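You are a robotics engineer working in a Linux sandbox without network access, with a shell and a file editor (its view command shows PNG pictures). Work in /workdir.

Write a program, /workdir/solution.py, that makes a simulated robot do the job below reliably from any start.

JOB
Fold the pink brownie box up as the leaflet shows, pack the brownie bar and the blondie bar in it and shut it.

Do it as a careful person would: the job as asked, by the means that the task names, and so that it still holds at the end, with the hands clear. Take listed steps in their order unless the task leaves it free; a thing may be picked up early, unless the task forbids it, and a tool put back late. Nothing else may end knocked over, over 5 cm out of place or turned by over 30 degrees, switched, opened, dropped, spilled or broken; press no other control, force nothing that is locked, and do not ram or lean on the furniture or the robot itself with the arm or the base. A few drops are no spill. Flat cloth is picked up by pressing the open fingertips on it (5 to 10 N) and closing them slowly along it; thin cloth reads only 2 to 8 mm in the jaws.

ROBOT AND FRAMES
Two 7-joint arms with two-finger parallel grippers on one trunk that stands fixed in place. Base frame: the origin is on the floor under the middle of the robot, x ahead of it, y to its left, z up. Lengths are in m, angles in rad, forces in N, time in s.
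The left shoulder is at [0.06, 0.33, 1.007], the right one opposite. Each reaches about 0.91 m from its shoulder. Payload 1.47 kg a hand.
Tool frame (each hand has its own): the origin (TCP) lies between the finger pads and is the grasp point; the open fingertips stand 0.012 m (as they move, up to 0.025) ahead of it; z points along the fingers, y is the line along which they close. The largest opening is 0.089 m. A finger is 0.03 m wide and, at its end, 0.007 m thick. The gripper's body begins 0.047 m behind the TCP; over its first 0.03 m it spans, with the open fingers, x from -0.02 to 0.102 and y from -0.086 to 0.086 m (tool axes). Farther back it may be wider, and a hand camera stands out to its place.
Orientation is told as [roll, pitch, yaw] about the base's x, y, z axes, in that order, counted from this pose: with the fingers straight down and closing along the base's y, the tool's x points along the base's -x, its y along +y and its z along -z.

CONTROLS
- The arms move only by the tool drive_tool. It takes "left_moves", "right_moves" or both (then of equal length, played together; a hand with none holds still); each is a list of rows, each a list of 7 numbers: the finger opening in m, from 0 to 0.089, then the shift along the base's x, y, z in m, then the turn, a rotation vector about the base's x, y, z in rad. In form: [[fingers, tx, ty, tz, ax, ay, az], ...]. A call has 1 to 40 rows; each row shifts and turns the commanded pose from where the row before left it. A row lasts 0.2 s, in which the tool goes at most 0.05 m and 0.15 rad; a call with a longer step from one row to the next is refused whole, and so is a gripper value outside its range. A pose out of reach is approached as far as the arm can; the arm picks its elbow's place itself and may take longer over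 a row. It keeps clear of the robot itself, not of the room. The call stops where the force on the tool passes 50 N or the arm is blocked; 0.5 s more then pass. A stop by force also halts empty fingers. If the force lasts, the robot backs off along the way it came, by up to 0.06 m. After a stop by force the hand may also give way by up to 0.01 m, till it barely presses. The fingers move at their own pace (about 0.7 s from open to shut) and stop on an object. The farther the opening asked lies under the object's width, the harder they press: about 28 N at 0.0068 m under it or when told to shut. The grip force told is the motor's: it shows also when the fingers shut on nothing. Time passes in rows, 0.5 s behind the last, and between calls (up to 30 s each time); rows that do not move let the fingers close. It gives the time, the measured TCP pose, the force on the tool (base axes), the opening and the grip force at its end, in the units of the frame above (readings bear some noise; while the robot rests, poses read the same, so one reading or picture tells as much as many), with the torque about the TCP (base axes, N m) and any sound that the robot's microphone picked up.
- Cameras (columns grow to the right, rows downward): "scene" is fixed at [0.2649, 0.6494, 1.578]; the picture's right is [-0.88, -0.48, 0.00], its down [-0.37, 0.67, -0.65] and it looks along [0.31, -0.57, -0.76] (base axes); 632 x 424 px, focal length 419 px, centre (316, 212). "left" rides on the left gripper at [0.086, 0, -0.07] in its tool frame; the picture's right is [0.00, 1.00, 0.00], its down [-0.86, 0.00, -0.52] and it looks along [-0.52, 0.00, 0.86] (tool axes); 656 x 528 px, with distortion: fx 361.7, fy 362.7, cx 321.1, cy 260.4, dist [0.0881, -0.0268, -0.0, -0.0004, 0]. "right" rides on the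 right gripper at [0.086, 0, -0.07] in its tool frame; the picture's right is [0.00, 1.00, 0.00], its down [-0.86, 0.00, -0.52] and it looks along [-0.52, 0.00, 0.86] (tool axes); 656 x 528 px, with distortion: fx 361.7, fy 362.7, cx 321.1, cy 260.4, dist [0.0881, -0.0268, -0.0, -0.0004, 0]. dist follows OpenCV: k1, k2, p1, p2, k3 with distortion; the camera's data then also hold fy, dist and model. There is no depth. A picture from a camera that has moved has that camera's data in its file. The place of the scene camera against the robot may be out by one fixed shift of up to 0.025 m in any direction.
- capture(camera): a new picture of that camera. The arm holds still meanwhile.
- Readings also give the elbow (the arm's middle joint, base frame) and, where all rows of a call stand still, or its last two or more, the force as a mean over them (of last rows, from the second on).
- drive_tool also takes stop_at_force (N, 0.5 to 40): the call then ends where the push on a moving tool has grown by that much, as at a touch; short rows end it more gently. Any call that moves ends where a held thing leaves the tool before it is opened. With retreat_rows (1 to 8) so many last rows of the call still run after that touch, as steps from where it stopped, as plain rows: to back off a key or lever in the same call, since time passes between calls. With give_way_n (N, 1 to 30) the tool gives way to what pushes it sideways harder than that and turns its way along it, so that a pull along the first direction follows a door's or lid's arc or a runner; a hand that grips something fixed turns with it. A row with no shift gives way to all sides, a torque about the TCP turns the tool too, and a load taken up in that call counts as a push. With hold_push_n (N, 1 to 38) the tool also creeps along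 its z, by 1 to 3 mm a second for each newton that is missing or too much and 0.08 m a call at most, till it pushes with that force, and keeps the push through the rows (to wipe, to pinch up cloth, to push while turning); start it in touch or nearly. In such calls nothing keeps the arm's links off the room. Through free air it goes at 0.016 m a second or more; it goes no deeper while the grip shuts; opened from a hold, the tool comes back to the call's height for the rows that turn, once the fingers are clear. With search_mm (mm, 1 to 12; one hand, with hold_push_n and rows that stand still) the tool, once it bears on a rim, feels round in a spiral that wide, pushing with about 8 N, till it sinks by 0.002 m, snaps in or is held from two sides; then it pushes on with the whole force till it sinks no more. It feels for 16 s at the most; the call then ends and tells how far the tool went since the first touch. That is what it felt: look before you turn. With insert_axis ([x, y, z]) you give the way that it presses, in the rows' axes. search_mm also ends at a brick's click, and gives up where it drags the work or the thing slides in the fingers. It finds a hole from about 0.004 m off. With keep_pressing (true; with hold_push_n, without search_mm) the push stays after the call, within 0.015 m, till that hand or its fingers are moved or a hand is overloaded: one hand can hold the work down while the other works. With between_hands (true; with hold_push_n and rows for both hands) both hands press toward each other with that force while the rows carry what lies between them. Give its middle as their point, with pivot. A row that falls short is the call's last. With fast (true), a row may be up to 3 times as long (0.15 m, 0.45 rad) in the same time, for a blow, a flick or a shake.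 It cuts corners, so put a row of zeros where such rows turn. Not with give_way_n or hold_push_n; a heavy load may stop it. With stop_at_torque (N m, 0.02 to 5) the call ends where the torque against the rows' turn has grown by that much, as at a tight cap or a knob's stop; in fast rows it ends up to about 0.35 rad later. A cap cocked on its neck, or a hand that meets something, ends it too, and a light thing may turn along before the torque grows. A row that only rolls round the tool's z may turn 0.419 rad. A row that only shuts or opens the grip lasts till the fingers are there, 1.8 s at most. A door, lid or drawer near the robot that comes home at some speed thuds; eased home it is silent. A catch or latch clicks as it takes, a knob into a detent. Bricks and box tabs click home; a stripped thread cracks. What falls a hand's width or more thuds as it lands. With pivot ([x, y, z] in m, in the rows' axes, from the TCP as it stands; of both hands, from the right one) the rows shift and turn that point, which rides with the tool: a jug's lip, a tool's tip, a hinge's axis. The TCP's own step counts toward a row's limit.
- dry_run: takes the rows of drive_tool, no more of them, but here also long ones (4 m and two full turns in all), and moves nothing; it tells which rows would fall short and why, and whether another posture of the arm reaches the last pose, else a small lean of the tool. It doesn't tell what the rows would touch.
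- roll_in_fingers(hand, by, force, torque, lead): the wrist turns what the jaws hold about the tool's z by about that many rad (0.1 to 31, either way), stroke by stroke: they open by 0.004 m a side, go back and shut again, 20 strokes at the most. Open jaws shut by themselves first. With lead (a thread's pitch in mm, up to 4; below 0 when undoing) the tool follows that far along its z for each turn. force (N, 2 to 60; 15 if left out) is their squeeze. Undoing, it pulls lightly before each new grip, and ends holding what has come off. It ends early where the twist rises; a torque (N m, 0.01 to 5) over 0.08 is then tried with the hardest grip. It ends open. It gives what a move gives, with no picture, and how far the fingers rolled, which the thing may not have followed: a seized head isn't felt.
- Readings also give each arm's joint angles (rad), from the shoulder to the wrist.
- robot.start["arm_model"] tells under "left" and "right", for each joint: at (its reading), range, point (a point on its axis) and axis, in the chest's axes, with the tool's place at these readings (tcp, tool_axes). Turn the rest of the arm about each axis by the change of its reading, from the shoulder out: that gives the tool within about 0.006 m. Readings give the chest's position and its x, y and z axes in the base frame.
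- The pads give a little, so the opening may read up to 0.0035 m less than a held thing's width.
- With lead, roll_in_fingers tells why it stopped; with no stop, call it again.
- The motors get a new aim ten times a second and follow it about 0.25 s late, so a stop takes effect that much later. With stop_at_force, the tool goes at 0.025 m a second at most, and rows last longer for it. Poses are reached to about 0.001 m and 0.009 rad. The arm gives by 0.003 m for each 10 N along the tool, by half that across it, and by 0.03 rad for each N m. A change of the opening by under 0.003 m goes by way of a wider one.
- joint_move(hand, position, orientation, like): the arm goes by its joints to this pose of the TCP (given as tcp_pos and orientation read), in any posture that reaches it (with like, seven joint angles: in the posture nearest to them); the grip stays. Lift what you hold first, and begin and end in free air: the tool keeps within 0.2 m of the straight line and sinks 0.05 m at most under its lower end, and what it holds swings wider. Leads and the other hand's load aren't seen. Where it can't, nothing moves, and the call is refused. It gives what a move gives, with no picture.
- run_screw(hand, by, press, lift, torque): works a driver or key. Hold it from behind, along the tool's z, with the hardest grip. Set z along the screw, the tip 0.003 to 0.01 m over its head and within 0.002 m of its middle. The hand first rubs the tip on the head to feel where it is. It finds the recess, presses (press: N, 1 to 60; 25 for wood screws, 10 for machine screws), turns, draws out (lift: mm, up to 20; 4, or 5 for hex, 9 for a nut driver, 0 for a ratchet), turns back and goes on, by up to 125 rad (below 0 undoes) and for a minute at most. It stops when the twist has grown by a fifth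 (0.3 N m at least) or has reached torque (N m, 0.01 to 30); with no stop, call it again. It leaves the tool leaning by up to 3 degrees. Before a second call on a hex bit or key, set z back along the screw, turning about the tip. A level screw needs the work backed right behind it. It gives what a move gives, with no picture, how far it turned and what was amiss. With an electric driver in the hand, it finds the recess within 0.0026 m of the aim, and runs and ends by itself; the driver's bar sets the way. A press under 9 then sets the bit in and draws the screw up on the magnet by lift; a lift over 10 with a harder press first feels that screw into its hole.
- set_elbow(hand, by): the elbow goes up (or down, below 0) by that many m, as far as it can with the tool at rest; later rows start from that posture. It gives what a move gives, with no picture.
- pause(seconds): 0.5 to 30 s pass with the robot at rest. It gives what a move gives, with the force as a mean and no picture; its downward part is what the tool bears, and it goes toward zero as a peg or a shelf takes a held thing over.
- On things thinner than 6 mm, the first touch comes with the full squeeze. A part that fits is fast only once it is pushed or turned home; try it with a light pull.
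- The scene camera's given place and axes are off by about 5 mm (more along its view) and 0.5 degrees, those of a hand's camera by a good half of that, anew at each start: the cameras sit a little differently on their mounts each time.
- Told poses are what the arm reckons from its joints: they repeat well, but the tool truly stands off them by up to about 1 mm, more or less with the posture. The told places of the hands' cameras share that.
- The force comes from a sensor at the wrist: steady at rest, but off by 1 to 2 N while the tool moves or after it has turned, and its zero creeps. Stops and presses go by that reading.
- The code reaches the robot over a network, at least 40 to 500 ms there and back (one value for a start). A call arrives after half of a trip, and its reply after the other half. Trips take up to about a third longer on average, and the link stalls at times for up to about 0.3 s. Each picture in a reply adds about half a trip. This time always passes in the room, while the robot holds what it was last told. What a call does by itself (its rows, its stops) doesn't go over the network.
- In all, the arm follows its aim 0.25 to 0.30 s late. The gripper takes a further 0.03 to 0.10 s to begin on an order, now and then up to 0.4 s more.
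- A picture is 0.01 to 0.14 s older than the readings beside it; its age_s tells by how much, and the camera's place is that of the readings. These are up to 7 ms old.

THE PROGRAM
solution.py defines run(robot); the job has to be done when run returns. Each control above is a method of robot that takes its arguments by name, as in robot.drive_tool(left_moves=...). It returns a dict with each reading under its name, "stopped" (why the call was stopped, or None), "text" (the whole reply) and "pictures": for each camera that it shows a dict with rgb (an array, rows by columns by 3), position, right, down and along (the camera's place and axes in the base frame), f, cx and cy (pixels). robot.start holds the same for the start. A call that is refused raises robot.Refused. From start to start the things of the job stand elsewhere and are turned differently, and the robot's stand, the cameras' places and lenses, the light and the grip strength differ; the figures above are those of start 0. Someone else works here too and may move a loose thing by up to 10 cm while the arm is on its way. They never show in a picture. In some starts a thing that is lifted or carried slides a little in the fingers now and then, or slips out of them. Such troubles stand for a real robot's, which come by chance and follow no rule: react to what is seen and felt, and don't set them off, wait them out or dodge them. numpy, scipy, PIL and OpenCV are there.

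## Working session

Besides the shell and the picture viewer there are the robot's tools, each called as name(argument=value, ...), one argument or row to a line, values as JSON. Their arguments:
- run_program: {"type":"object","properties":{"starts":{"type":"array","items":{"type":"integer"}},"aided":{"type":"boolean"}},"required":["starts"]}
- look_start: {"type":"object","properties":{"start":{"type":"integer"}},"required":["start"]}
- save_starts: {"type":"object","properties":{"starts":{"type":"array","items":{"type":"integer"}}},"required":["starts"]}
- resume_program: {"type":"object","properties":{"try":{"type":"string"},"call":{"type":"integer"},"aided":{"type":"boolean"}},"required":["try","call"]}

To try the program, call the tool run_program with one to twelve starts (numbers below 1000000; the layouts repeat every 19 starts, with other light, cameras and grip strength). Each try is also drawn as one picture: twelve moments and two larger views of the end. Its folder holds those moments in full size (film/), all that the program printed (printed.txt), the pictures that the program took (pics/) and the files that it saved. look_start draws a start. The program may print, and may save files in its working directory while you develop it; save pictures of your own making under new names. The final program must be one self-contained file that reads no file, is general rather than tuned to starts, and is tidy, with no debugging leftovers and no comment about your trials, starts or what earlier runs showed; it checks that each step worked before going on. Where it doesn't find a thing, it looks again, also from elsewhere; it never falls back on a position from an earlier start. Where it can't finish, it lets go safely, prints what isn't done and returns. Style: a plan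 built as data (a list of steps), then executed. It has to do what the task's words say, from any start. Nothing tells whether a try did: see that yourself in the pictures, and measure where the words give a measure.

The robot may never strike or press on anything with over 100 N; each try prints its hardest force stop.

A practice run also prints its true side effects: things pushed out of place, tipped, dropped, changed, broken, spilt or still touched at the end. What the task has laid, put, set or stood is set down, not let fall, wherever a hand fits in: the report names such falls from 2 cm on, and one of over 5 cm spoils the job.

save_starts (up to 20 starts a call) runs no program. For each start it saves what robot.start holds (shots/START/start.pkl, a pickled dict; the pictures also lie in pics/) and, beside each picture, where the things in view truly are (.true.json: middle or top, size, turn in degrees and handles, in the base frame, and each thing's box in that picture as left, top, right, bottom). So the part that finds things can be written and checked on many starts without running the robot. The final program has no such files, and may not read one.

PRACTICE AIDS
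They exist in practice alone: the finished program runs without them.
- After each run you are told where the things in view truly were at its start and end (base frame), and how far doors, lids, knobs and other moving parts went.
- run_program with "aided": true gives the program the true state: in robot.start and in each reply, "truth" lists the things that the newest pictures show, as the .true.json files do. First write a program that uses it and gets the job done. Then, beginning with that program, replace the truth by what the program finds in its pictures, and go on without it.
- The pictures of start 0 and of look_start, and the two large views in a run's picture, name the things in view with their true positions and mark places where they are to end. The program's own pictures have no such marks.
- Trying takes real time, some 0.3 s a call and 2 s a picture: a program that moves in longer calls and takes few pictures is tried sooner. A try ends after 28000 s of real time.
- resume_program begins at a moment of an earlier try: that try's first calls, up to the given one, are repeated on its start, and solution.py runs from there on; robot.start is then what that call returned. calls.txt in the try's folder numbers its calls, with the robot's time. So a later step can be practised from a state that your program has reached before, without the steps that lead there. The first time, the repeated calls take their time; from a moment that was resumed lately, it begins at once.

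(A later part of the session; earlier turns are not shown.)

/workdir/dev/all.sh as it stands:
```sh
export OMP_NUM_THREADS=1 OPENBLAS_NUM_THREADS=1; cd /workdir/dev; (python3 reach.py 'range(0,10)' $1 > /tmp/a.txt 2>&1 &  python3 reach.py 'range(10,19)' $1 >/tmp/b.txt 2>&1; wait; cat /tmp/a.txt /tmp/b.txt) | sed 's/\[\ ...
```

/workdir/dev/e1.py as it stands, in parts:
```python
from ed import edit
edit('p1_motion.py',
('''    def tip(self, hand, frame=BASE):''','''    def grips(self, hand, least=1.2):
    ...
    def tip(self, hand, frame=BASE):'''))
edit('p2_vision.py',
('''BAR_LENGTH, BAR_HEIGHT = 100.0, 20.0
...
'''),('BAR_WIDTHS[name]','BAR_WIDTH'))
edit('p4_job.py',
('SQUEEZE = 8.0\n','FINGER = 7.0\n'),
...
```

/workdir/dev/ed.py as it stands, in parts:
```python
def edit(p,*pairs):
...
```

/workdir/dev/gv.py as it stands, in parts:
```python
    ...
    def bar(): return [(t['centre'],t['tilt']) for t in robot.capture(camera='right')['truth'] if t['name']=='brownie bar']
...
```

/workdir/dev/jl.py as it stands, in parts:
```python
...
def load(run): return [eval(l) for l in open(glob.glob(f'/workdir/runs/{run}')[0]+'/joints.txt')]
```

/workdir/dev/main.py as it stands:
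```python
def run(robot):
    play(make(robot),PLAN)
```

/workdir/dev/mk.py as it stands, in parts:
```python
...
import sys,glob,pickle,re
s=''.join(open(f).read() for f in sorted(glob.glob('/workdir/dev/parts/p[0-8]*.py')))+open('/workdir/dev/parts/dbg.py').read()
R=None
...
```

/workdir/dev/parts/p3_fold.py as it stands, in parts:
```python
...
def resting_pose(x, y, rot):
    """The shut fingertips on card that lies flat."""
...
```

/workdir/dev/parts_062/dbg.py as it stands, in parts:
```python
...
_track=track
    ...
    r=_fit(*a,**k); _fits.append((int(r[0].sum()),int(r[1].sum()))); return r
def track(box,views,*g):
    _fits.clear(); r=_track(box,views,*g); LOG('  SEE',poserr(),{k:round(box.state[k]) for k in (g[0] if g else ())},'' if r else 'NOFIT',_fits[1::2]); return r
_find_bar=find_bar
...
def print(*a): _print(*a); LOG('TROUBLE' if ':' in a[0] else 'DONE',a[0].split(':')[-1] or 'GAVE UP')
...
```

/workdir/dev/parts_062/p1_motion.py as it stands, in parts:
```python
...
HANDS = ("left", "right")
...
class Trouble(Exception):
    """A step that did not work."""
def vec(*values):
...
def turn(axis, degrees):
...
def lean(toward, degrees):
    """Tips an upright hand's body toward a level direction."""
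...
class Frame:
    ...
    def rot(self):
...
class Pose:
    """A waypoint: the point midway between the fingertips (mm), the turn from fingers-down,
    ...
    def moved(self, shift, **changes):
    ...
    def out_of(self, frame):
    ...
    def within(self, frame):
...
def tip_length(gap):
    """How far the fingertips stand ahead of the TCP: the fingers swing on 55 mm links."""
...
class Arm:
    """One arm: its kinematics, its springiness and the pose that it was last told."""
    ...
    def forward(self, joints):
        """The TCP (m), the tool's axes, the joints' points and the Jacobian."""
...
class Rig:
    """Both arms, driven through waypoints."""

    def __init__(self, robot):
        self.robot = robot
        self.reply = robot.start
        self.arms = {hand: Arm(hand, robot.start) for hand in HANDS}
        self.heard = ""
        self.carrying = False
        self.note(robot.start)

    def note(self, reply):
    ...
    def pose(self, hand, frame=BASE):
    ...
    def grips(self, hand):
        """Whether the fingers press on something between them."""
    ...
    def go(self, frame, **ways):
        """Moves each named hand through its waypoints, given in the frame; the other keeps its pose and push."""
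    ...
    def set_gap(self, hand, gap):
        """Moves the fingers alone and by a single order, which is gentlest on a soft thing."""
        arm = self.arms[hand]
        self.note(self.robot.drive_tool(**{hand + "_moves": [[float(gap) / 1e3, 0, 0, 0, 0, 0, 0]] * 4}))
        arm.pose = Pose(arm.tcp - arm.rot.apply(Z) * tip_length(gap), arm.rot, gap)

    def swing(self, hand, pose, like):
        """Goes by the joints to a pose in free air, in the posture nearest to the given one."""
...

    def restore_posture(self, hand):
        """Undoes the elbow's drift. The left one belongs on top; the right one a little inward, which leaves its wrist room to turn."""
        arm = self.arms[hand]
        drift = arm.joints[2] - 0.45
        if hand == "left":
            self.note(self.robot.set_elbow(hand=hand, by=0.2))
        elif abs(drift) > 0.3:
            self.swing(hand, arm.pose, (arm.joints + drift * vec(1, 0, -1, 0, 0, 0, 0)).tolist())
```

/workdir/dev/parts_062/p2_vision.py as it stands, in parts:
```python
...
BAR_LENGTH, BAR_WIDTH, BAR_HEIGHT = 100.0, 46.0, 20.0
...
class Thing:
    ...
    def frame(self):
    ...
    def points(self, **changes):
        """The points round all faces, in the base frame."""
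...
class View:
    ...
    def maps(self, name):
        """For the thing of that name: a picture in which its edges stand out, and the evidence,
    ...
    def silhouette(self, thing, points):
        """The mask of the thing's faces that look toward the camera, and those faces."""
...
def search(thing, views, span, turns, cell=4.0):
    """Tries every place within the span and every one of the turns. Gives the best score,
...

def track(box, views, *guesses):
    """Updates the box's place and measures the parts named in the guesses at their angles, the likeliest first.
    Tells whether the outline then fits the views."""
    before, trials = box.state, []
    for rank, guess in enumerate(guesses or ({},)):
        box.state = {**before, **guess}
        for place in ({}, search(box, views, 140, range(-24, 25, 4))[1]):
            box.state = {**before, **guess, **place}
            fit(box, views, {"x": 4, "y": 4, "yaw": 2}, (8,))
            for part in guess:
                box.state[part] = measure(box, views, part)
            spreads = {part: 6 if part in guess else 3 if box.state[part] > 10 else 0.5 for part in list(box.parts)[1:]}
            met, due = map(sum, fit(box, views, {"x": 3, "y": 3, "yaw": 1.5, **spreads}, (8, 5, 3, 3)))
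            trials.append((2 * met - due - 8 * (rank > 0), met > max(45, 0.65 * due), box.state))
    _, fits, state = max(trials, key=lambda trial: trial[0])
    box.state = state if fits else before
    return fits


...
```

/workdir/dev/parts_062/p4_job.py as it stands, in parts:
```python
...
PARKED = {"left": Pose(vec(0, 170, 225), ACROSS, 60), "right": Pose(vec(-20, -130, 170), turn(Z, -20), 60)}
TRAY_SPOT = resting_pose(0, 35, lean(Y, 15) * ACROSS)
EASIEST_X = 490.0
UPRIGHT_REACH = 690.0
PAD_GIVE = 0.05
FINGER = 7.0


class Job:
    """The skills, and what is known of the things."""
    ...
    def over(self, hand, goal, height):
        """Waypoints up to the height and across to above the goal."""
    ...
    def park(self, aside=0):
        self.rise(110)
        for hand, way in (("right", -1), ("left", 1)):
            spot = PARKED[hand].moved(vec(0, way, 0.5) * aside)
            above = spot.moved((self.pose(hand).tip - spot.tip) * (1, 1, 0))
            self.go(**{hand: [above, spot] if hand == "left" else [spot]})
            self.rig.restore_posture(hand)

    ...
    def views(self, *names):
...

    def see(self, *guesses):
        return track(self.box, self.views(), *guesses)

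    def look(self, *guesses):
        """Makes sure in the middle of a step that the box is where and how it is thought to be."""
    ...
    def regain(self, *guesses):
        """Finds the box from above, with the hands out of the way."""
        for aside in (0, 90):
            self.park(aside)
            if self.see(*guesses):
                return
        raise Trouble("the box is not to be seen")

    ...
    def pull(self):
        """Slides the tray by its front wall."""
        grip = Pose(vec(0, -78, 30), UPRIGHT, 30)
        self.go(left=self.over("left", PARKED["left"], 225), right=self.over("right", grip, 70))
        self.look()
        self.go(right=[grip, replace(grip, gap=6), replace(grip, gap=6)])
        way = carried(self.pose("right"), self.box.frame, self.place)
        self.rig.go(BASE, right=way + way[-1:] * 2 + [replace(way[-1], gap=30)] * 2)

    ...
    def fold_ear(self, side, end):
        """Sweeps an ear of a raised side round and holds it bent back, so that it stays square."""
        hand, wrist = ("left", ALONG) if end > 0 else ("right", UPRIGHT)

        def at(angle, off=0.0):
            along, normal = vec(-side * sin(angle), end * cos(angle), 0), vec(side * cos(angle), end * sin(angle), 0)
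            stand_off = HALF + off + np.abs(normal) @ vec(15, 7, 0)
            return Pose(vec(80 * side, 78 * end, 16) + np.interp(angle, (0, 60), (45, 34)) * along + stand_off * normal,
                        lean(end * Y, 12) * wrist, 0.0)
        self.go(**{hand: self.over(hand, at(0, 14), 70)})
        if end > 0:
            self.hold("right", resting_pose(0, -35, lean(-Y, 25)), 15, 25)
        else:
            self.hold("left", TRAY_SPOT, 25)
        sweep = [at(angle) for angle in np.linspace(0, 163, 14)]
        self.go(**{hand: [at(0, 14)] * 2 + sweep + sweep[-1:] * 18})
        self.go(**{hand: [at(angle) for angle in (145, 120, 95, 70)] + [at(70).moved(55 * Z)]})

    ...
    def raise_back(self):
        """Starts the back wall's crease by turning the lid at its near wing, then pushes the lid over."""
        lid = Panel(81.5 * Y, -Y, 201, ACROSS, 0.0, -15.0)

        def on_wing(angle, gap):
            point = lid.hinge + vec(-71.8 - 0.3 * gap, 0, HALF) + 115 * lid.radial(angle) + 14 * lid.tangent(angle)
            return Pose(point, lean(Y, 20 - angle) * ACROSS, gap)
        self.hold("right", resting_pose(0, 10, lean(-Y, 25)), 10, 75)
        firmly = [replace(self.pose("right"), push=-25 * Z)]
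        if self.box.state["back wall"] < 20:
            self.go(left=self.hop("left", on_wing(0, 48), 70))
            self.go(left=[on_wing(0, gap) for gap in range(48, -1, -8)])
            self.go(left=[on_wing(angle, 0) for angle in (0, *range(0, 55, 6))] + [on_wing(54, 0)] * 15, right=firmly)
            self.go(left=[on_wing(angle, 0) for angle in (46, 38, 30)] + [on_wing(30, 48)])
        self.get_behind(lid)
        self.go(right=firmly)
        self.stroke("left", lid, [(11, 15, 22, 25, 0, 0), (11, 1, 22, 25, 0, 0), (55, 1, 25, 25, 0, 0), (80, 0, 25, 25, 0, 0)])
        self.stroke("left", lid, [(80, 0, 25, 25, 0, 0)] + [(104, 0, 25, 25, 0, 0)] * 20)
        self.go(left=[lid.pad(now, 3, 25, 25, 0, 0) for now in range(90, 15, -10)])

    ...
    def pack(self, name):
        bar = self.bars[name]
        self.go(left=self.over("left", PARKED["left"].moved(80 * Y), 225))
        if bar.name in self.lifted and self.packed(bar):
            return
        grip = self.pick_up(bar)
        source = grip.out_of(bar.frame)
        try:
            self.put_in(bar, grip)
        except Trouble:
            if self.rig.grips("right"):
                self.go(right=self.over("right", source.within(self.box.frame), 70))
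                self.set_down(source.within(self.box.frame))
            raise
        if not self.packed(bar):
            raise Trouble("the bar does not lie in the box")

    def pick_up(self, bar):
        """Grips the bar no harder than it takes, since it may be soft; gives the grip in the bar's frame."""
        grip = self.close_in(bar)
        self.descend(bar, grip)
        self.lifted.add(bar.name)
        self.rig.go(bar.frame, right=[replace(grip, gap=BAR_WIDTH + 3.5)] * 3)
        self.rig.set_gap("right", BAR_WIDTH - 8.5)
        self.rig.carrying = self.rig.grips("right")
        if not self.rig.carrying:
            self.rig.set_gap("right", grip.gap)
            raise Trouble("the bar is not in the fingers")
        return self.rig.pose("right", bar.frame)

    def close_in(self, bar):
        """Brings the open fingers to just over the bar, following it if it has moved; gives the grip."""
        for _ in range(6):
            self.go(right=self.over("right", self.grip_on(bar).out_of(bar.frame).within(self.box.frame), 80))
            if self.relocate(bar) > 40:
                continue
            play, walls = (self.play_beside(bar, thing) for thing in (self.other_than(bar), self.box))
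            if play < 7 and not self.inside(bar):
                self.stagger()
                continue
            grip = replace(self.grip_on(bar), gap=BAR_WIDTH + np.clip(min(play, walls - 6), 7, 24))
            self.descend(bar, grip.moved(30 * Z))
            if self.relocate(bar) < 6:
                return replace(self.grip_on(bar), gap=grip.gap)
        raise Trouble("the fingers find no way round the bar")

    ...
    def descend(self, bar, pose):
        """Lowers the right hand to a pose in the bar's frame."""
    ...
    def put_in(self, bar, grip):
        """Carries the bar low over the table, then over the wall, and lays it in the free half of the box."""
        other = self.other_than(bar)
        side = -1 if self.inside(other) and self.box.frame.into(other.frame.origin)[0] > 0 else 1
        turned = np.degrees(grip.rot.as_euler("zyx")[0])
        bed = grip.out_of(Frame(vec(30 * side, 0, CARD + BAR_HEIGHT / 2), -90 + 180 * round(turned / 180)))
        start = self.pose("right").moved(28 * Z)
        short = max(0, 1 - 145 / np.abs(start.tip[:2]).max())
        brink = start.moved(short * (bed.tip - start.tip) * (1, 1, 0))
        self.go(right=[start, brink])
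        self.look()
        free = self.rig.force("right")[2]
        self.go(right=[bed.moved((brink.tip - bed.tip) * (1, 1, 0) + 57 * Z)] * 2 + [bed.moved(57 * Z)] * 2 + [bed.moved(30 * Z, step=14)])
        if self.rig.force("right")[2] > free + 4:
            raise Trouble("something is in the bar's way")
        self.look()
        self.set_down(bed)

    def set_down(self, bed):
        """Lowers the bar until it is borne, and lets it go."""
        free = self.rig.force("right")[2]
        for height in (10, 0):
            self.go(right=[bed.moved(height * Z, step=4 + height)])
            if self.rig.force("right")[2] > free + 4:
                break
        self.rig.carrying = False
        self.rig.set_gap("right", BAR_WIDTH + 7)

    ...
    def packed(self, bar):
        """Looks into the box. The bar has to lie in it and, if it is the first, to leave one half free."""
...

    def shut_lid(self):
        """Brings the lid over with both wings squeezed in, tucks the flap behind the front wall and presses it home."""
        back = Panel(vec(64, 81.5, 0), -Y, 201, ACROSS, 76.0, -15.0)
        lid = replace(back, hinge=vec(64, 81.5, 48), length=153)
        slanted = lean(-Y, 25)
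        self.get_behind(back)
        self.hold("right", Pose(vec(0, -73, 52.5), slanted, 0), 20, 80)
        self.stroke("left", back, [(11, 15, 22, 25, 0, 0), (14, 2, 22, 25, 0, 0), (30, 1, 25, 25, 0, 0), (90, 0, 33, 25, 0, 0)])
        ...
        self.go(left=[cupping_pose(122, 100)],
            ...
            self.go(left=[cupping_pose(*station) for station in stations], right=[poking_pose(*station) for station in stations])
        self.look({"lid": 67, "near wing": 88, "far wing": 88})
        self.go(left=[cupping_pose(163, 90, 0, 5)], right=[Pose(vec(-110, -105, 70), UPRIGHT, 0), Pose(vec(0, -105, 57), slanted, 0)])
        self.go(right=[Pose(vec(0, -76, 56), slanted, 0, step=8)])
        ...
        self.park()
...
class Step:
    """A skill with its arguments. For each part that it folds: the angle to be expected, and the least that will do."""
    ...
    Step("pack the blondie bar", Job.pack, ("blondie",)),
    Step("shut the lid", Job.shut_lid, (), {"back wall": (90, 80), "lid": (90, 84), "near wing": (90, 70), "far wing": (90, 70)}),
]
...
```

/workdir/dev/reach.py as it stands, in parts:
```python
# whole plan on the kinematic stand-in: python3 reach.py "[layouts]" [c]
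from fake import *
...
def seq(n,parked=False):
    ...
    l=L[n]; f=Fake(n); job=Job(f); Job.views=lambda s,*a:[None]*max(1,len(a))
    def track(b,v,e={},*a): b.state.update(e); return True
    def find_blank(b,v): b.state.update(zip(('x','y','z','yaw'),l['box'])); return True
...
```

View /workdir/m.png

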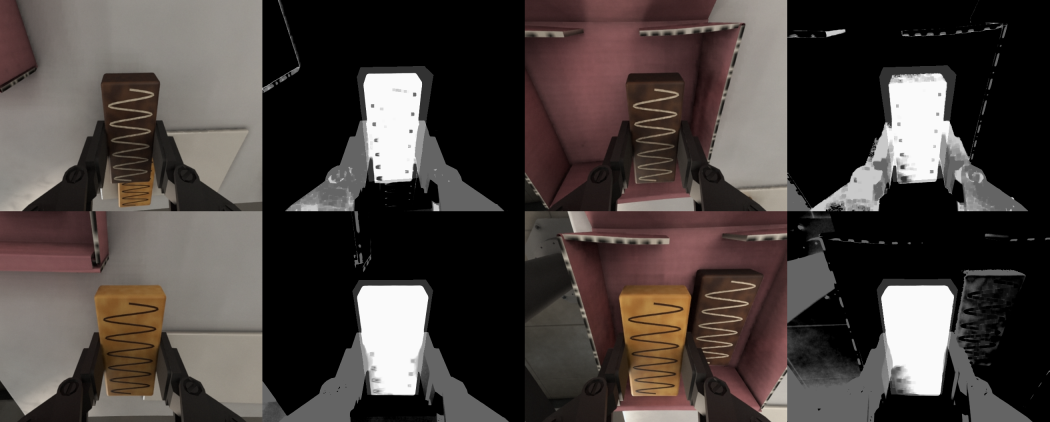

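```bash
cd /workdir/dev; python3 - <<'EOF'
from ed import edit
edit('p1_motion.py',
('0, 0, 0, 0, 0, 0]] * 4}))','0, 0, 0, 0, 0, 0]] * 7}))'),
(('    def restore_posture',None),'''    def restore_posture(self, hand):
        """Undoes the drift of the elbow, by which the first and third joints turn against each other."""
        arm = self.arms[hand]
        drift = arm.joints[2] - self.THIRD_JOINT[hand]
        if abs(drift) > 0.3:
            self.swing(hand, arm.pose, (arm.joints + drift * vec(1, 0, -1, 0, 0, 0, 0)).tolist())
'''),
('''    """Both arms, driven through waypoints."""
''','''    """Both arms, driven through waypoints."""
    THIRD_JOINT = {"left": 0.0, "right": 0.45}
'''))
edit('p2_vision.py',
('def track(box, views, *guesses):','def track(box, views, *guesses, scope=1):'),
('search(box, views, 140, range(-24, 25, 4))[1]','search(box, views, 140 * scope, range(-24 * scope, 25 * scope, 4))[1]'))
edit('p4_job.py',
('FINGER = 7.0\n','FINGER = 7.0\nGRIP_GAP = BAR_WIDTH - 4.5\n'),
('''            above = spot.moved((self.pose(hand).tip - spot.tip) * (1, 1, 0))
            self.go(**{hand: [above, spot] if hand == "left" else [spot]})
''','''            self.go(**{hand: [spot.moved((self.pose(hand).tip - spot.tip) * (1, hand == "left", 0)), spot]})
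'''),
('''    def see(self, *guesses):
        return track(self.box, self.views(), *guesses)''','''    def see(self, *guesses, scope=1):
        return track(self.box, self.views(), *guesses, scope=scope)'''),
('''        for aside in (0, 90):
            self.park(aside)
            if self.see(*guesses):''','''        for aside, scope in ((0, 1), (90, 3)):
            self.park(aside)
            if self.see(*guesses, scope=scope):'''),
(('        source = grip.out_of(bar.frame)\n','    def close_in'),'''        source = grip.out_of(bar.frame)
        try:
            self.put_in(bar, grip)
        except Trouble:
            self.put_back(bar, grip, source.within(self.box.frame))
            raise
        if not self.packed(bar):
            raise Trouble("the bar does not lie in the box")

    def pick_up(self, bar):
        """Grips the bar no harder than it takes, since it may be soft; gives the grip in the bar's frame."""
        grip = self.close_in(bar)
        self.descend(bar, grip.moved(grip.rot.apply(Z) * (tip_length(GRIP_GAP) - tip_length(grip.gap))))
        self.lifted.add(bar.name)
        self.rig.set_gap("right", GRIP_GAP)
        self.rig.carrying = True
        return self.rig.pose("right", bar.frame)

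    def holds(self, bar, grip):
        """Whether the bar is felt in the fingers or else seen there."""
        if self.rig.grips("right"):
            return True
        hand, view = self.rig.pose("right"), self.views("right")[0]
        turned = hand.rot * grip.rot.inv()
        x, y, z = hand.tip - turned.apply(grip.tip)
        mask = view.silhouette(bar, bar.points(x=x, y=y, z=z, yaw=np.degrees(turned.as_rotvec()[2])))[0]
        return np.sum(mask * view.maps(bar.name)[1]) > 0.2 * mask.sum()

    def carry(self, way):
        self.go(right=[replace(pose, step=min(pose.step, 20)) for pose in way])

'''),
('''        start = self.pose("right").moved(28 * Z)
''','''        start = self.pose("right").moved(28 * Z, step=10)
'''),
('''        self.go(right=[start, brink])
        self.look()
''','''        self.carry([start, brink])
        self.look()
        if not self.holds(bar, grip):
            raise Trouble("the bar is not in the fingers")
'''),
('''        self.go(right=[bed.moved((brink.tip - bed.tip) * (1, 1, 0) + 57 * Z)] * 2 + [bed.moved(57 * Z)] * 2 + [bed.moved(30 * Z, step=14)])
''','''        self.carry([bed.moved((brink.tip - bed.tip) * (1, 1, 0) + 59 * Z)] * 2 + [bed.moved(59 * Z)] * 2 + [bed.moved(30 * Z, step=14)])
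'''),
('''    def set_down(self, bed):''','''    def put_back(self, bar, grip, source):
        """Returns the bar to where it was taken from, if it is still in the fingers."""
        self.rig.carrying = False
        self.carry(self.over("right", source, 70))
        if self.holds(bar, grip):
            self.set_down(source)

    def set_down(self, bed):'''),
('''    def shut_lid(self):
        """Brings the lid over with both wings squeezed in, tucks the flap behind the front wall and presses it home."""''',
'''    def lower_lid(self):
        """Brings the lid over with both wings squeezed in, until they have entered the tray."""'''),
('''        self.look({"lid": 67, "near wing": 88, "far wing": 88})
''','''
    def shut_lid(self):
        """Tucks the flap behind the front wall and presses the lid home."""
'''),
('''        slanted = lean(-Y, 25)
''',''),
('''    Step("shut the lid", Job.shut_lid, (),''','''    Step("lower the lid with its wings inside", Job.lower_lid, (),
         {"back wall": (90, 75), "lid": (67, 50), "near wing": (88, 70), "far wing": (88, 70)}),
    Step("tuck the flap in and shut the lid", Job.shut_lid, (),
        '''),
('EASIEST_X = 490.0\n','SLANTED = lean(-Y, 25)\nEASIEST_X = 490.0\n'))
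s=open('parts/p4_job.py').read().replace('slanted','SLANTED').replace('resting_pose(0, -35, lean(-Y, 25))','resting_pose(0, -35, SLANTED)').replace('resting_pose(0, 10, lean(-Y, 25))','resting_pose(0, 10, SLANTED)'); open('parts/p4_job.py','w').write(s)
s=open('parts/dbg.py').read().replace('def track(box,views,*g):','def track(box,views,*g,**k):').replace('_track(box,views,*g)','_track(box,views,*g,**k)'); open('parts/dbg.py','w').write(s)
s=open('reach.py').read().replace('def track(b,v,e={},*a)','def track(b,v,e={},*a,**k)'); open('reach.py','w').write(s)
EOF
grep -h "'lid': [0-9]*, 'near wing'" ../runs/05[24]*/log.txt | cut -c1-170 | sed 's/at\[[^E]*//' | head -24; sh all.sh x; echo; sh all.sh p; cat armgap.py | head -20
```

```text
  SEE ERR[-0.1 -0.3  0.3]-0.8 {'lid': 66, 'near wing': 90, 'far wing': 86}  [(474, 573), (475, 577)]
  SEE ERR[ 0.3 -1.9  0.3]0.3 {'back wall': 87, 'lid': 92, 'near wing': 90, 'far wing': 90}  [(586, 622), (604, 641), (507, 542), (517, 552)]
  SEE ERR[1.9 0.9 0.5]-0.3 {'lid': 67, 'near wing': 90, 'far wing': 87}  [(565, 620), (564, 618)]
  SEE ERR[1.2 0.5 0.5]0.1 {'back wall': 86, 'lid': 92, 'near wing': 90, 'far wing': 90}  [(608, 651), (608, 651), (611, 676), (611, 676)]
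  SEE ERR[-3.8 -0.7  1. ]0.1 {'lid': 70, 'near wing': 90, 'far wing': 83}  [(336, 379), (333, 377)]
  SEE ERR[-2.1  1.1  1. ]-0.4 {'back wall': 88, 'lid': 91, 'near wing': 90, 'far wing': 90}  [(622, 641), (622, 642), (517, 551), (532, 551)]
  SEE ERR[1.8 1.6 0.7]-0.6 {'lid': 67, 'near wing': 90, 'far wing': 81}  [(379, 451), (398, 461)]
  SEE ERR[ 1.4 -0.1  0.7]0.3 {'back wall': 86, 'lid': 93, 'near wing': 90, 'far wing': 90}  [(388, 438), (388, 438), (327, 380), (325, 378)]
  SEE ERR[1.  1.9 0.7]-0.0 {'lid': 65, 'near wing': 90, 'far wing': 90}  [(541, 579), (525, 579)]
  SEE ERR[0.9 1.  0.7]0.0 {'back wall': 87, 'lid': 92, 'near wing': 90, 'far wing': 90}  [(493, 560), (495, 561), (404, 479), (428, 485)]
  SEE ERR[-0.7  0.6  0. ]-0.0 {'lid': 67, 'near wing': 87, 'far wing': 89}  [(560, 645), (563, 647)]
  SEE ERR[-1.6 -1.1  0. ]-0.0 {'back wall': 86, 'lid': 94, 'near wing': 90, 'far wing': 90}  [(534, 602), (538, 605), (494, 558), (513, 585)]
  SEE ERR[0.9 2.  0.3]-0.2 {'lid': 67, 'near wing': 88, 'far wing': 89}  [(523, 539), (519, 534)]
  SEE ERR[0.6 0.8 0.3]-0.2 {'back wall': 86, 'lid': 93, 'near wing': 90, 'far wing': 90}  [(626, 639), (626, 639), (520, 563), (520, 563)]
  SEE ERR[-0.4 -0.2  0.4]0.1 {'lid': 67, 'near wing': 90, 'far wing': 86}  [(549, 590), (547, 588)]
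  SEE ERR[-1.  -1.4  0.4]0.2 {'back wall': 88, 'lid': 93, 'near wing': 90, 'far wing': 90}  [(573, 642), (573, 642), (517, 570), (517, 570)]
  SEE ERR[-4.6 -1.7  0.2]0.1 {'lid': 71, 'near wing': 90, 'far wing': 81}  [(271, 314), (278, 321)]
  SEE ERR[-1.9 -0.1  0.2]-0.3 {'back wall': 87, 'lid': 92, 'near wing': 90, 'far wing': 90}  [(338, 347), (336, 345), (341, 357), (329, 345)]
  SEE ERR[-0.3  0.4  0.1]0.2 {'lid': 67, 'near wing': 90, 'far wing': 82}  [(287, 315), (266, 286)]
  SEE ERR[-1.5 -0.7  0.1]0.1 {'back wall': 87, 'lid': 92, 'near wing': 90, 'far wing': 90}  [(363, 380), (351, 365), (330, 350), (329, 351)]
  SEE ERR[-3.5 -1.   0.4]0.1 {'lid': 69, 'near wing': 90, 'far wing': 81}  [(302, 329), (265, 308)]
  SEE ERR[0.5 0.5 0.4]-0.1 {'back wall': 86, 'lid': 92, 'near wing': 90, 'far wing': 90}  [(335, 341), (334, 340), (306, 326), (307, 326)]
  SEE ERR[-3.4 -3.2  0.3]-0.1 {'lid': 70, 'near wing': 90, 'far wing': 82}  [(325, 352), (328, 354)]
  SEE ERR[-0.4 -1.6  0.3]-0.3 {'back wall': 88, 'lid': 91, 'near wing': 90, 'far wing': 90}  [(339, 342), (339, 343), (288, 295), (286, 295)]
6 401  8front:rj7=13
7 399  14_back:lj3=12
11 392  0urvey:lj7=7
12 399  8front:rj7=15

0 519  18t_lid:rj7=9
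1 524  18t_lid:rj7=10
2 520  17r_lid:rj7=14 18t_lid:rj7=9
3 527  18t_lid:rj7=9
4 522  18t_lid:rj7=9
5 517  18t_lid:rj7=9
6 523  18t_lid:rj7=10
7 522  8front:rj7=13 18t_lid:rj7=5
8 506  18t_lid:rj7=9
9 521  12_wing:rstr=69
11 528  0urvey:lj7=7 1blank:rerr=74 1blank:rstr=42 18t_lid:rj7=9
12 518  18t_lid:rj7=10
14 523  18t_lid:rj7=12
15 514  18t_lid:rj7=15
16 528  18t_lid:rj7=9
17 527  17r_lid:rj7=9 18t_lid:rj7=13
18 525  18t_lid:rj7=10
from vlib import *
from scipy.spatial.distance import cdist
def chain(a,q):
    tcp,ax,P,J=a.forward(np.array(q)); A=J[3:].T
    k=P[4]+A[4]*((P[3]-P[4])@A[4]); top=tcp+ax[:,2]*((P[5]-tcp)@ax[:,2])
    C=np.vstack([P[3],k,P[5],top,tcp-.1*ax[:,2]])*1e3
    return np.linspace(C[:-1],C[1:],12).transpose(1,0,2).reshape(-1,3)
if __name__=='__main__':
  for d in sorted(glob.glob(f'/workdir/runs/{sys.argv[1]}*')):
    st=pickle.load(open('/workdir/shots/%d/start.pkl'%(int(d.split('start')[-1])%19),'rb')); A=[Arm(h,st) for h in HANDS]; R={}
    for x in map(eval,open(d+'/joints.txt')):
        D=cdist(*[chain(a,x[a.name+'_joint angles']) for a in A]); i,j=np.unravel_index(D.argmin(),D.shape)
        R[x['tag']]=min(R.get(x['tag'],(999,)),(round(D.min()),x['call'],round(float(i/12),1),round(float(j/12),1)))
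    print(d[-12:],sorted((v,k) for k,v in R.items())[:6])
  print(np.round(A[0].points*1e3),A[0].tool_point*1e3)
```

```bash
cd /workdir/dev; cat > lq.py <<'EOF'
import sys; a=sys.argv[1]; sys.argv=['','[]','x']
exec(open('reach.py').read())
for n in eval(a):
    f=seq(n); D={}
    for t,r in f.rec: D[int(re.match(r'\d+',t).group())]=r
    print(n,'L',' '.join(f"{r['left']['q'][2]:.1f}" for r in D.values()),' R',' '.join(f"{r['right']['q'][2]:.1f}" for r in list(D.values())[::3]))
EOF
export OMP_NUM_THREADS=1; (python3 lq.py 'range(10)' >/tmp/a.txt & python3 lq.py 'range(10,19)' >/tmp/b.txt; wait); cat /tmp/a.txt /tmp/b.txt; python3 -c "
import pickle
L=pickle.load(open('layouts.pkl','rb'))
for n in range(19): print(n,[round(v) for v in L[n]['box']],end='; ')"
```

```text
0 L 0.1 0.0 0.3 0.2 0.6 0.6 0.7 0.7 0.7 0.7 0.6 0.6 0.7 1.2 2.0 1.2 1.2 2.1 1.1  R 0.4 0.6 0.5 0.6 0.3 0.5 0.5
1 L 0.2 0.1 0.3 0.3 0.6 0.6 0.7 0.7 0.7 0.8 0.7 0.6 0.8 1.4 1.1 1.2 1.2 2.2 1.1  R 0.4 0.7 0.7 0.7 0.4 0.8 0.5
2 L 0.1 -0.0 0.2 0.2 0.5 0.5 0.6 0.6 0.6 0.6 0.5 0.5 0.6 1.0 0.9 1.0 1.0 0.8 0.8  R 0.3 0.6 0.4 0.5 0.2 0.6 0.5
3 L 0.1 -0.0 0.2 0.2 0.5 0.5 0.6 0.6 0.6 0.6 0.6 0.5 0.6 1.0 0.9 1.1 1.1 0.8 0.8  R 0.3 0.6 0.5 0.6 0.3 0.5 0.5
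4 L 0.1 -0.0 0.2 0.2 0.4 0.4 0.5 0.5 0.5 0.5 0.5 0.5 0.6 0.9 0.8 0.9 0.9 0.7 0.7  R 0.4 0.6 0.4 0.5 0.2 0.6 0.5
5 L 0.1 -0.1 0.2 0.1 0.4 0.4 0.5 0.5 0.5 0.5 0.4 0.5 0.6 0.8 0.7 0.9 0.9 0.7 0.6  R 0.5 0.6 0.5 0.5 0.3 0.5 0.5
6 L 0.0 0.0 0.3 0.3 0.6 0.6 0.7 0.7 0.7 0.8 0.7 0.6 0.8 1.3 2.0 1.2 1.2 2.1 1.1  R 0.3 0.6 0.3 0.4 0.2 0.4 0.4
7 L 0.2 0.1 0.3 0.3 0.6 0.6 0.8 0.8 0.8 0.9 0.7 0.7 0.9 1.7 1.9 1.1 1.1 2.1 0.9  R 0.4 0.6 0.4 0.6 0.2 0.9 0.7
8 L 0.3 0.2 0.4 0.5 0.8 1.0 1.0 1.0 1.0 1.4 1.1 1.0 2.1 2.2 2.0 2.2 2.2 2.2 2.0  R 0.4 0.6 0.4 0.5 0.2 0.6 0.5
9 L 0.1 -0.1 0.1 0.1 0.3 0.3 0.4 0.4 0.4 0.4 0.3 0.3 0.4 0.6 0.4 0.6 0.6 0.6 0.4  R 0.5 0.5 0.5 0.5 0.3 0.8 0.5
10 L -0.0 -0.0 0.2 0.1 0.5 0.6 0.5 0.5 0.5 0.5 0.4 0.4 0.4 0.8 0.6 0.7 0.7 0.6 0.5  R 0.3 0.5 0.3 0.3 0.2 0.3 0.7
11 L -0.1 -0.2 -0.0 -0.1 0.1 0.1 0.2 0.2 0.2 0.2 0.1 0.1 0.1 0.2 0.1 0.3 0.3 0.3 0.2  R 0.4 0.7 0.6 0.7 0.4 0.6 0.5
12 L 0.2 -0.1 0.2 0.2 0.4 0.4 0.5 0.5 0.5 0.5 0.4 0.4 0.5 0.7 0.6 0.8 0.8 0.7 0.6  R 0.2 0.6 0.4 0.5 0.2 0.8 0.5
13 L 0.1 0.0 0.2 0.2 0.5 0.6 0.5 0.5 0.5 0.6 0.5 0.5 0.5 0.9 0.7 0.8 0.8 0.6 0.6  R 0.3 0.6 0.4 0.4 0.3 0.3 0.5
14 L 0.2 0.2 0.4 0.4 0.8 1.1 0.9 0.9 0.9 1.1 1.1 1.0 1.0 1.5 1.2 2.0 2.0 2.2 1.2  R 0.4 0.5 0.4 0.4 0.2 0.6 0.5
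15 L 0.3 0.1 0.3 0.3 0.6 0.7 0.8 0.8 0.8 0.8 0.7 0.7 0.9 1.6 1.1 1.2 1.2 2.1 1.1  R 0.5 0.7 0.8 0.8 0.4 1.0 0.5
16 L -0.0 -0.1 0.1 0.0 0.3 0.3 0.4 0.4 0.4 0.4 0.3 0.3 0.3 0.5 0.4 0.5 0.5 0.5 0.4  R 0.3 0.6 0.5 0.6 0.3 0.8 0.5
17 L 0.1 -0.0 0.2 0.1 0.5 0.5 0.5 0.5 0.5 0.5 0.4 0.4 0.5 0.8 1.4 1.8 1.8 1.0 1.8  R 0.4 0.7 0.6 0.6 0.3 0.6 0.5
18 L 0.0 -0.1 0.1 0.1 0.3 0.3 0.4 0.4 0.4 0.4 0.3 0.3 0.4 0.6 0.4 0.5 0.5 0.5 0.4  R 0.3 0.6 0.6 0.6 0.3 0.7 0.5
0 [536, 169, 784, -7]; 1 [504, 201, 784, -23]; 2 [529, 132, 784, -9]; 3 [606, 125, 784, -25]; 4 [489, 170, 784, 35]; 5 [471, 205, 784, 3]; 6 [650, 122, 784, 11]; 7 [491, 127, 784, -8]; 8 [483, 143, 784, 6]; 9 [369, 223, 784, 11]; 10 [577, 106, 784, 26]; 11 [599, 259, 784, -35]; 12 [383, 38, 784, -8]; 13 [618, 133, 784, -11]; 14 [543, 181, 784, 39]; 15 [448, 229, 784, -36]; 16 [573, 157, 784, -19]; 17 [543, 204, 784, -24]; 18 [546, 149, 784, -28]; 
```

```bash
cd /workdir/dev; python3 - <<'EOF'
from ed import edit
edit('p1_motion.py',('"left": 0.0, "right": 0.45','"left": -0.3, "right": 0.45'),('abs(drift) > 0.3','abs(drift) > 0.2'))
edit('p4_job.py',
('''        self.go(left=self.over("left", PARKED["left"].moved(80 * Y), 225))
''','''        self.go(left=self.over("left", PARKED["left"].moved(80 * Y), 225))
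        self.rig.restore_posture("left")
'''),
('''right=self.over("right", grip, 70))
''','''right=self.over("right", grip, 70))
        self.rig.restore_posture("left")
'''))
EOF
cat >> lq.py <<'EOF'
    from scipy.spatial.distance import cdist
    A=[Arm(h,f.start) for h in HANDS]
    def chain(a,q):
        tcp,ax,P,J=a.forward(np.array(q)); A=J[3:].T
        k=P[4]+A[4]*((P[3]-P[4])@A[4]); top=tcp+ax[:,2]*((P[5]-tcp)@ax[:,2])
        C=np.vstack([P[3],k,P[5],top,tcp-.1*ax[:,2]])*1e3
        return np.linspace(C[:-1],C[1:],8).reshape(-1,3)
    print('    gap',min((round(cdist(*[chain(a,r[a.name]['q']) for a in A]).min()),t) for t,r in f.rec[::3]),'elbow z',[round(min(r[h]['P'][3,2] for t,r in f.rec)) for h in HANDS],'dq',max((round(float(np.abs(a[1]['left']['q']-b[1]['left']['q'])[:3].max()),2),a[0]) for a,b in zip(f.rec,f.rec[1:]) if a[0][:2] in('11','12','13','14','17','18')))
EOF
export OMP_NUM_THREADS=1; (python3 lq.py 'range(10)' >/tmp/a.txt & python3 lq.py 'range(10,19)' >/tmp/b.txt; wait); cat /tmp/a.txt /tmp/b.txt | paste - -
```

```text
0 L -0.2 -0.3 -0.0 -0.1 0.1 0.1 0.2 0.2 0.2 0.2 -0.3 -0.3 -0.3 -0.3 -0.4 -0.2 -0.2 -0.2 -0.4  R 0.4 0.6 0.5 0.6 0.3 0.5 0.5	    gap (118, '18t_lid') elbow z [1207, 1100] dq (0.15, '12_wing')
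1 L -0.1 -0.2 -0.0 -0.1 0.1 0.1 0.3 0.3 0.3 0.2 -0.3 -0.3 -0.3 -0.3 -0.4 -0.2 -0.2 -0.2 -0.4  R 0.4 0.7 0.7 0.7 0.4 0.8 0.5	    gap (123, '17r_lid') elbow z [1206, 1090] dq (0.15, '12_wing')
2 L -0.2 -0.3 -0.1 -0.1 0.1 0.1 0.2 0.2 0.2 0.2 -0.3 -0.3 -0.4 -0.3 -0.4 -0.2 -0.2 -0.2 -0.4  R 0.3 0.6 0.4 0.5 0.2 0.6 0.5	    gap (118, '18t_lid') elbow z [1206, 1102] dq (0.15, '12_wing')
3 L -0.3 -0.5 -0.3 -0.4 -0.1 -0.2 -0.1 -0.1 -0.1 -0.1 -0.2 -0.2 -0.2 -0.1 -0.2 -0.3 -0.3 -0.2 -0.4  R 0.3 0.6 0.5 0.6 0.3 0.5 0.5	    gap (118, '17r_lid') elbow z [1201, 1099] dq (0.14, '12_wing')
4 L -0.3 -0.4 -0.2 -0.3 -0.1 -0.1 0.0 0.0 0.0 -0.0 -0.3 -0.3 -0.3 -0.2 -0.3 -0.2 -0.2 -0.1 -0.3  R 0.4 0.6 0.4 0.5 0.2 0.6 0.5	    gap (121, '17r_lid') elbow z [1207, 1104] dq (0.15, '12_wing')
5 L -0.3 -0.4 -0.2 -0.3 -0.1 -0.1 -0.0 -0.0 -0.0 -0.0 -0.1 -0.1 -0.1 0.0 -0.1 -0.3 -0.3 -0.2 -0.4  R 0.5 0.6 0.5 0.5 0.3 0.5 0.5	    gap (117, '18t_lid') elbow z [1205, 1101] dq (0.14, '12_wing')
6 L -0.4 -0.5 -0.2 -0.3 -0.1 -0.1 0.0 0.0 0.0 -0.0 -0.1 -0.1 -0.1 -0.1 -0.2 -0.3 -0.3 -0.2 -0.4  R 0.3 0.6 0.3 0.4 0.2 0.4 0.4	    gap (121, '17r_lid') elbow z [1206, 1108] dq (0.14, '12_wing')
7 L -0.3 -0.4 -0.2 -0.3 -0.1 -0.1 0.0 0.0 0.0 0.0 -0.3 -0.3 -0.4 -0.4 -0.4 -0.2 -0.2 -0.2 -0.3  R 0.4 0.6 0.4 0.6 0.2 0.9 0.7	    gap (120, '18t_lid') elbow z [1225, 1119] dq (0.16, '12_wing')
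8 L -0.3 -0.4 -0.2 -0.3 -0.1 -0.1 0.1 0.1 0.1 0.0 -0.3 -0.3 -0.4 -0.3 -0.4 -0.2 -0.2 -0.2 -0.4  R 0.4 0.6 0.4 0.5 0.2 0.6 0.5	    gap (123, '17r_lid') elbow z [1207, 1103] dq (0.15, '12_wing')
9 L -0.3 -0.6 -0.4 -0.4 -0.2 -0.3 -0.2 -0.2 -0.2 -0.2 -0.3 -0.3 -0.2 -0.2 -0.3 -0.1 -0.1 -0.1 -0.3  R 0.5 0.5 0.5 0.5 0.3 0.8 0.5	    gap (113, '17r_lid') elbow z [1224, 1052] dq (0.15, '14_back')
10 L -0.3 -0.3 -0.1 -0.2 0.1 0.1 0.1 0.1 0.1 0.1 -0.3 -0.3 -0.3 -0.2 -0.4 -0.3 -0.3 -0.2 -0.4  R 0.3 0.5 0.3 0.3 0.2 0.3 0.5	    gap (112, '17r_lid') elbow z [1167, 1064] dq (0.15, '12_wing')
11 L -0.3 -0.4 -0.2 -0.3 -0.1 -0.1 0.0 0.0 0.0 -0.0 -0.1 -0.1 -0.1 -0.1 -0.2 -0.3 -0.3 -0.2 -0.4  R 0.4 0.7 0.6 0.7 0.4 0.6 0.5	    gap (121, '17r_lid') elbow z [1191, 1091] dq (0.14, '12_wing')
12 L -0.2 -0.5 -0.2 -0.3 -0.2 -0.2 -0.0 -0.0 -0.0 -0.1 -0.1 -0.2 -0.2 -0.2 -0.2 -0.3 -0.3 -0.2 -0.4  R 0.2 0.6 0.4 0.5 0.2 0.8 0.7	    gap (120, '17r_lid') elbow z [1220, 1118] dq (0.15, '12_wing')
13 L -0.3 -0.5 -0.3 -0.3 -0.0 -0.0 -0.0 -0.0 -0.0 -0.1 -0.2 -0.2 -0.2 -0.0 -0.2 -0.1 -0.1 -0.1 -0.2  R 0.3 0.6 0.4 0.4 0.3 0.3 0.5	    gap (120, '17r_lid') elbow z [1169, 1061] dq (0.15, '12_wing')
14 L -0.3 -0.3 -0.1 -0.2 0.1 0.1 0.1 0.1 0.1 0.1 -0.3 -0.3 -0.3 -0.2 -0.3 -0.2 -0.2 -0.2 -0.3  R 0.4 0.5 0.4 0.4 0.2 0.6 0.5	    gap (119, '17r_lid') elbow z [1196, 1093] dq (0.14, '12_wing')
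15 L -0.4 -0.6 -0.3 -0.5 -0.2 -0.3 -0.2 -0.2 -0.2 -0.2 -0.3 -0.2 -0.3 -0.2 -0.3 -0.1 -0.1 -0.1 -0.3  R 0.5 0.7 0.8 0.8 0.4 1.0 0.5	    gap (122, '17r_lid') elbow z [1212, 1090] dq (0.15, '12_wing')
16 L -0.3 -0.5 -0.2 -0.3 -0.1 -0.1 -0.0 -0.0 -0.0 -0.1 -0.1 -0.2 -0.2 -0.1 -0.2 -0.3 -0.3 -0.2 -0.4  R 0.3 0.6 0.5 0.6 0.3 0.8 0.5	    gap (118, '17r_lid') elbow z [1205, 1098] dq (0.14, '12_wing')
17 L -0.2 -0.3 -0.2 -0.2 0.1 0.1 0.1 0.1 0.1 0.1 -0.3 -0.3 -0.3 -0.2 -0.4 -0.3 -0.3 -0.2 -0.4  R 0.4 0.7 0.6 0.6 0.3 0.6 0.5	    gap (116, '17r_lid') elbow z [1186, 1074] dq (0.14, '14_back')
18 L -0.3 -0.5 -0.2 -0.3 -0.1 -0.1 -0.0 -0.0 -0.0 -0.0 -0.1 -0.1 -0.1 -0.0 -0.1 -0.3 -0.3 -0.2 -0.4  R 0.3 0.6 0.6 0.6 0.3 0.7 0.5	    gap (118, '17r_lid') elbow z [1205, 1096] dq (0.14, '12_wing')
```

```bash
cd /workdir/dev; sh all.sh x; echo; sh all.sh p | grep -v '^[0-9]* [0-9]*  18t_lid:rj7=[0-9]*$'; python3 mk.py main.py
```

```text
6 401  8front:rj7=13
11 400  0urvey:lj7=7
12 399  8front:rj7=15

2 528  17r_lid:rj7=14 18t_lid:rj7=9
7 542  17r_lid:rj7=15 18t_lid:rj7=5
9 521  12_wing:rstr=69
11 544  0urvey:lj7=7 1blank:rerr=74 1blank:rstr=42 17r_lid:rj7=11
```

```bash
cd /workdir/dev; python3 - <<'EOF'
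from ed import edit
edit('p4_job.py',
('''            self.go(**{hand: [spot.moved((self.pose(hand).tip - spot.tip) * (1, hand == "left", 0)), spot]})
''','''            x, y, _ = self.pose(hand).tip - spot.tip
            self.go(**{hand: [spot.moved(vec(x, y, 0) if hand == "left" else min(x, 0) * X), spot]})
'''),
('Pose(vec(-110, -105, 70), UPRIGHT, 0)','Pose(vec(-110, -105, 70), turn(Z, -10), 0)'))
EOF
sh all.sh p; python3 mk.py main.py
```

```text
0 526  17r_lid:rj7=14 18t_lid:rj7=9
1 531  18t_lid:rj7=9
2 527  18t_lid:rj7=10
3 538  17r_lid:rj7=12 18t_lid:rj7=9
6 531  18t_lid:rj7=11
7 541  17r_lid:rj7=15 18t_lid:rj7=5
9 524  12_wing:rstr=69
11 539  0urvey:lj7=7 18t_lid:rj7=9
12 533  18t_lid:rj7=6
14 538  18t_lid:rj7=15
15 545  18t_lid:rj7=9
16 535  18t_lid:rj7=9
17 546  18t_lid:rj7=15
18 531  18t_lid:rj7=9
```

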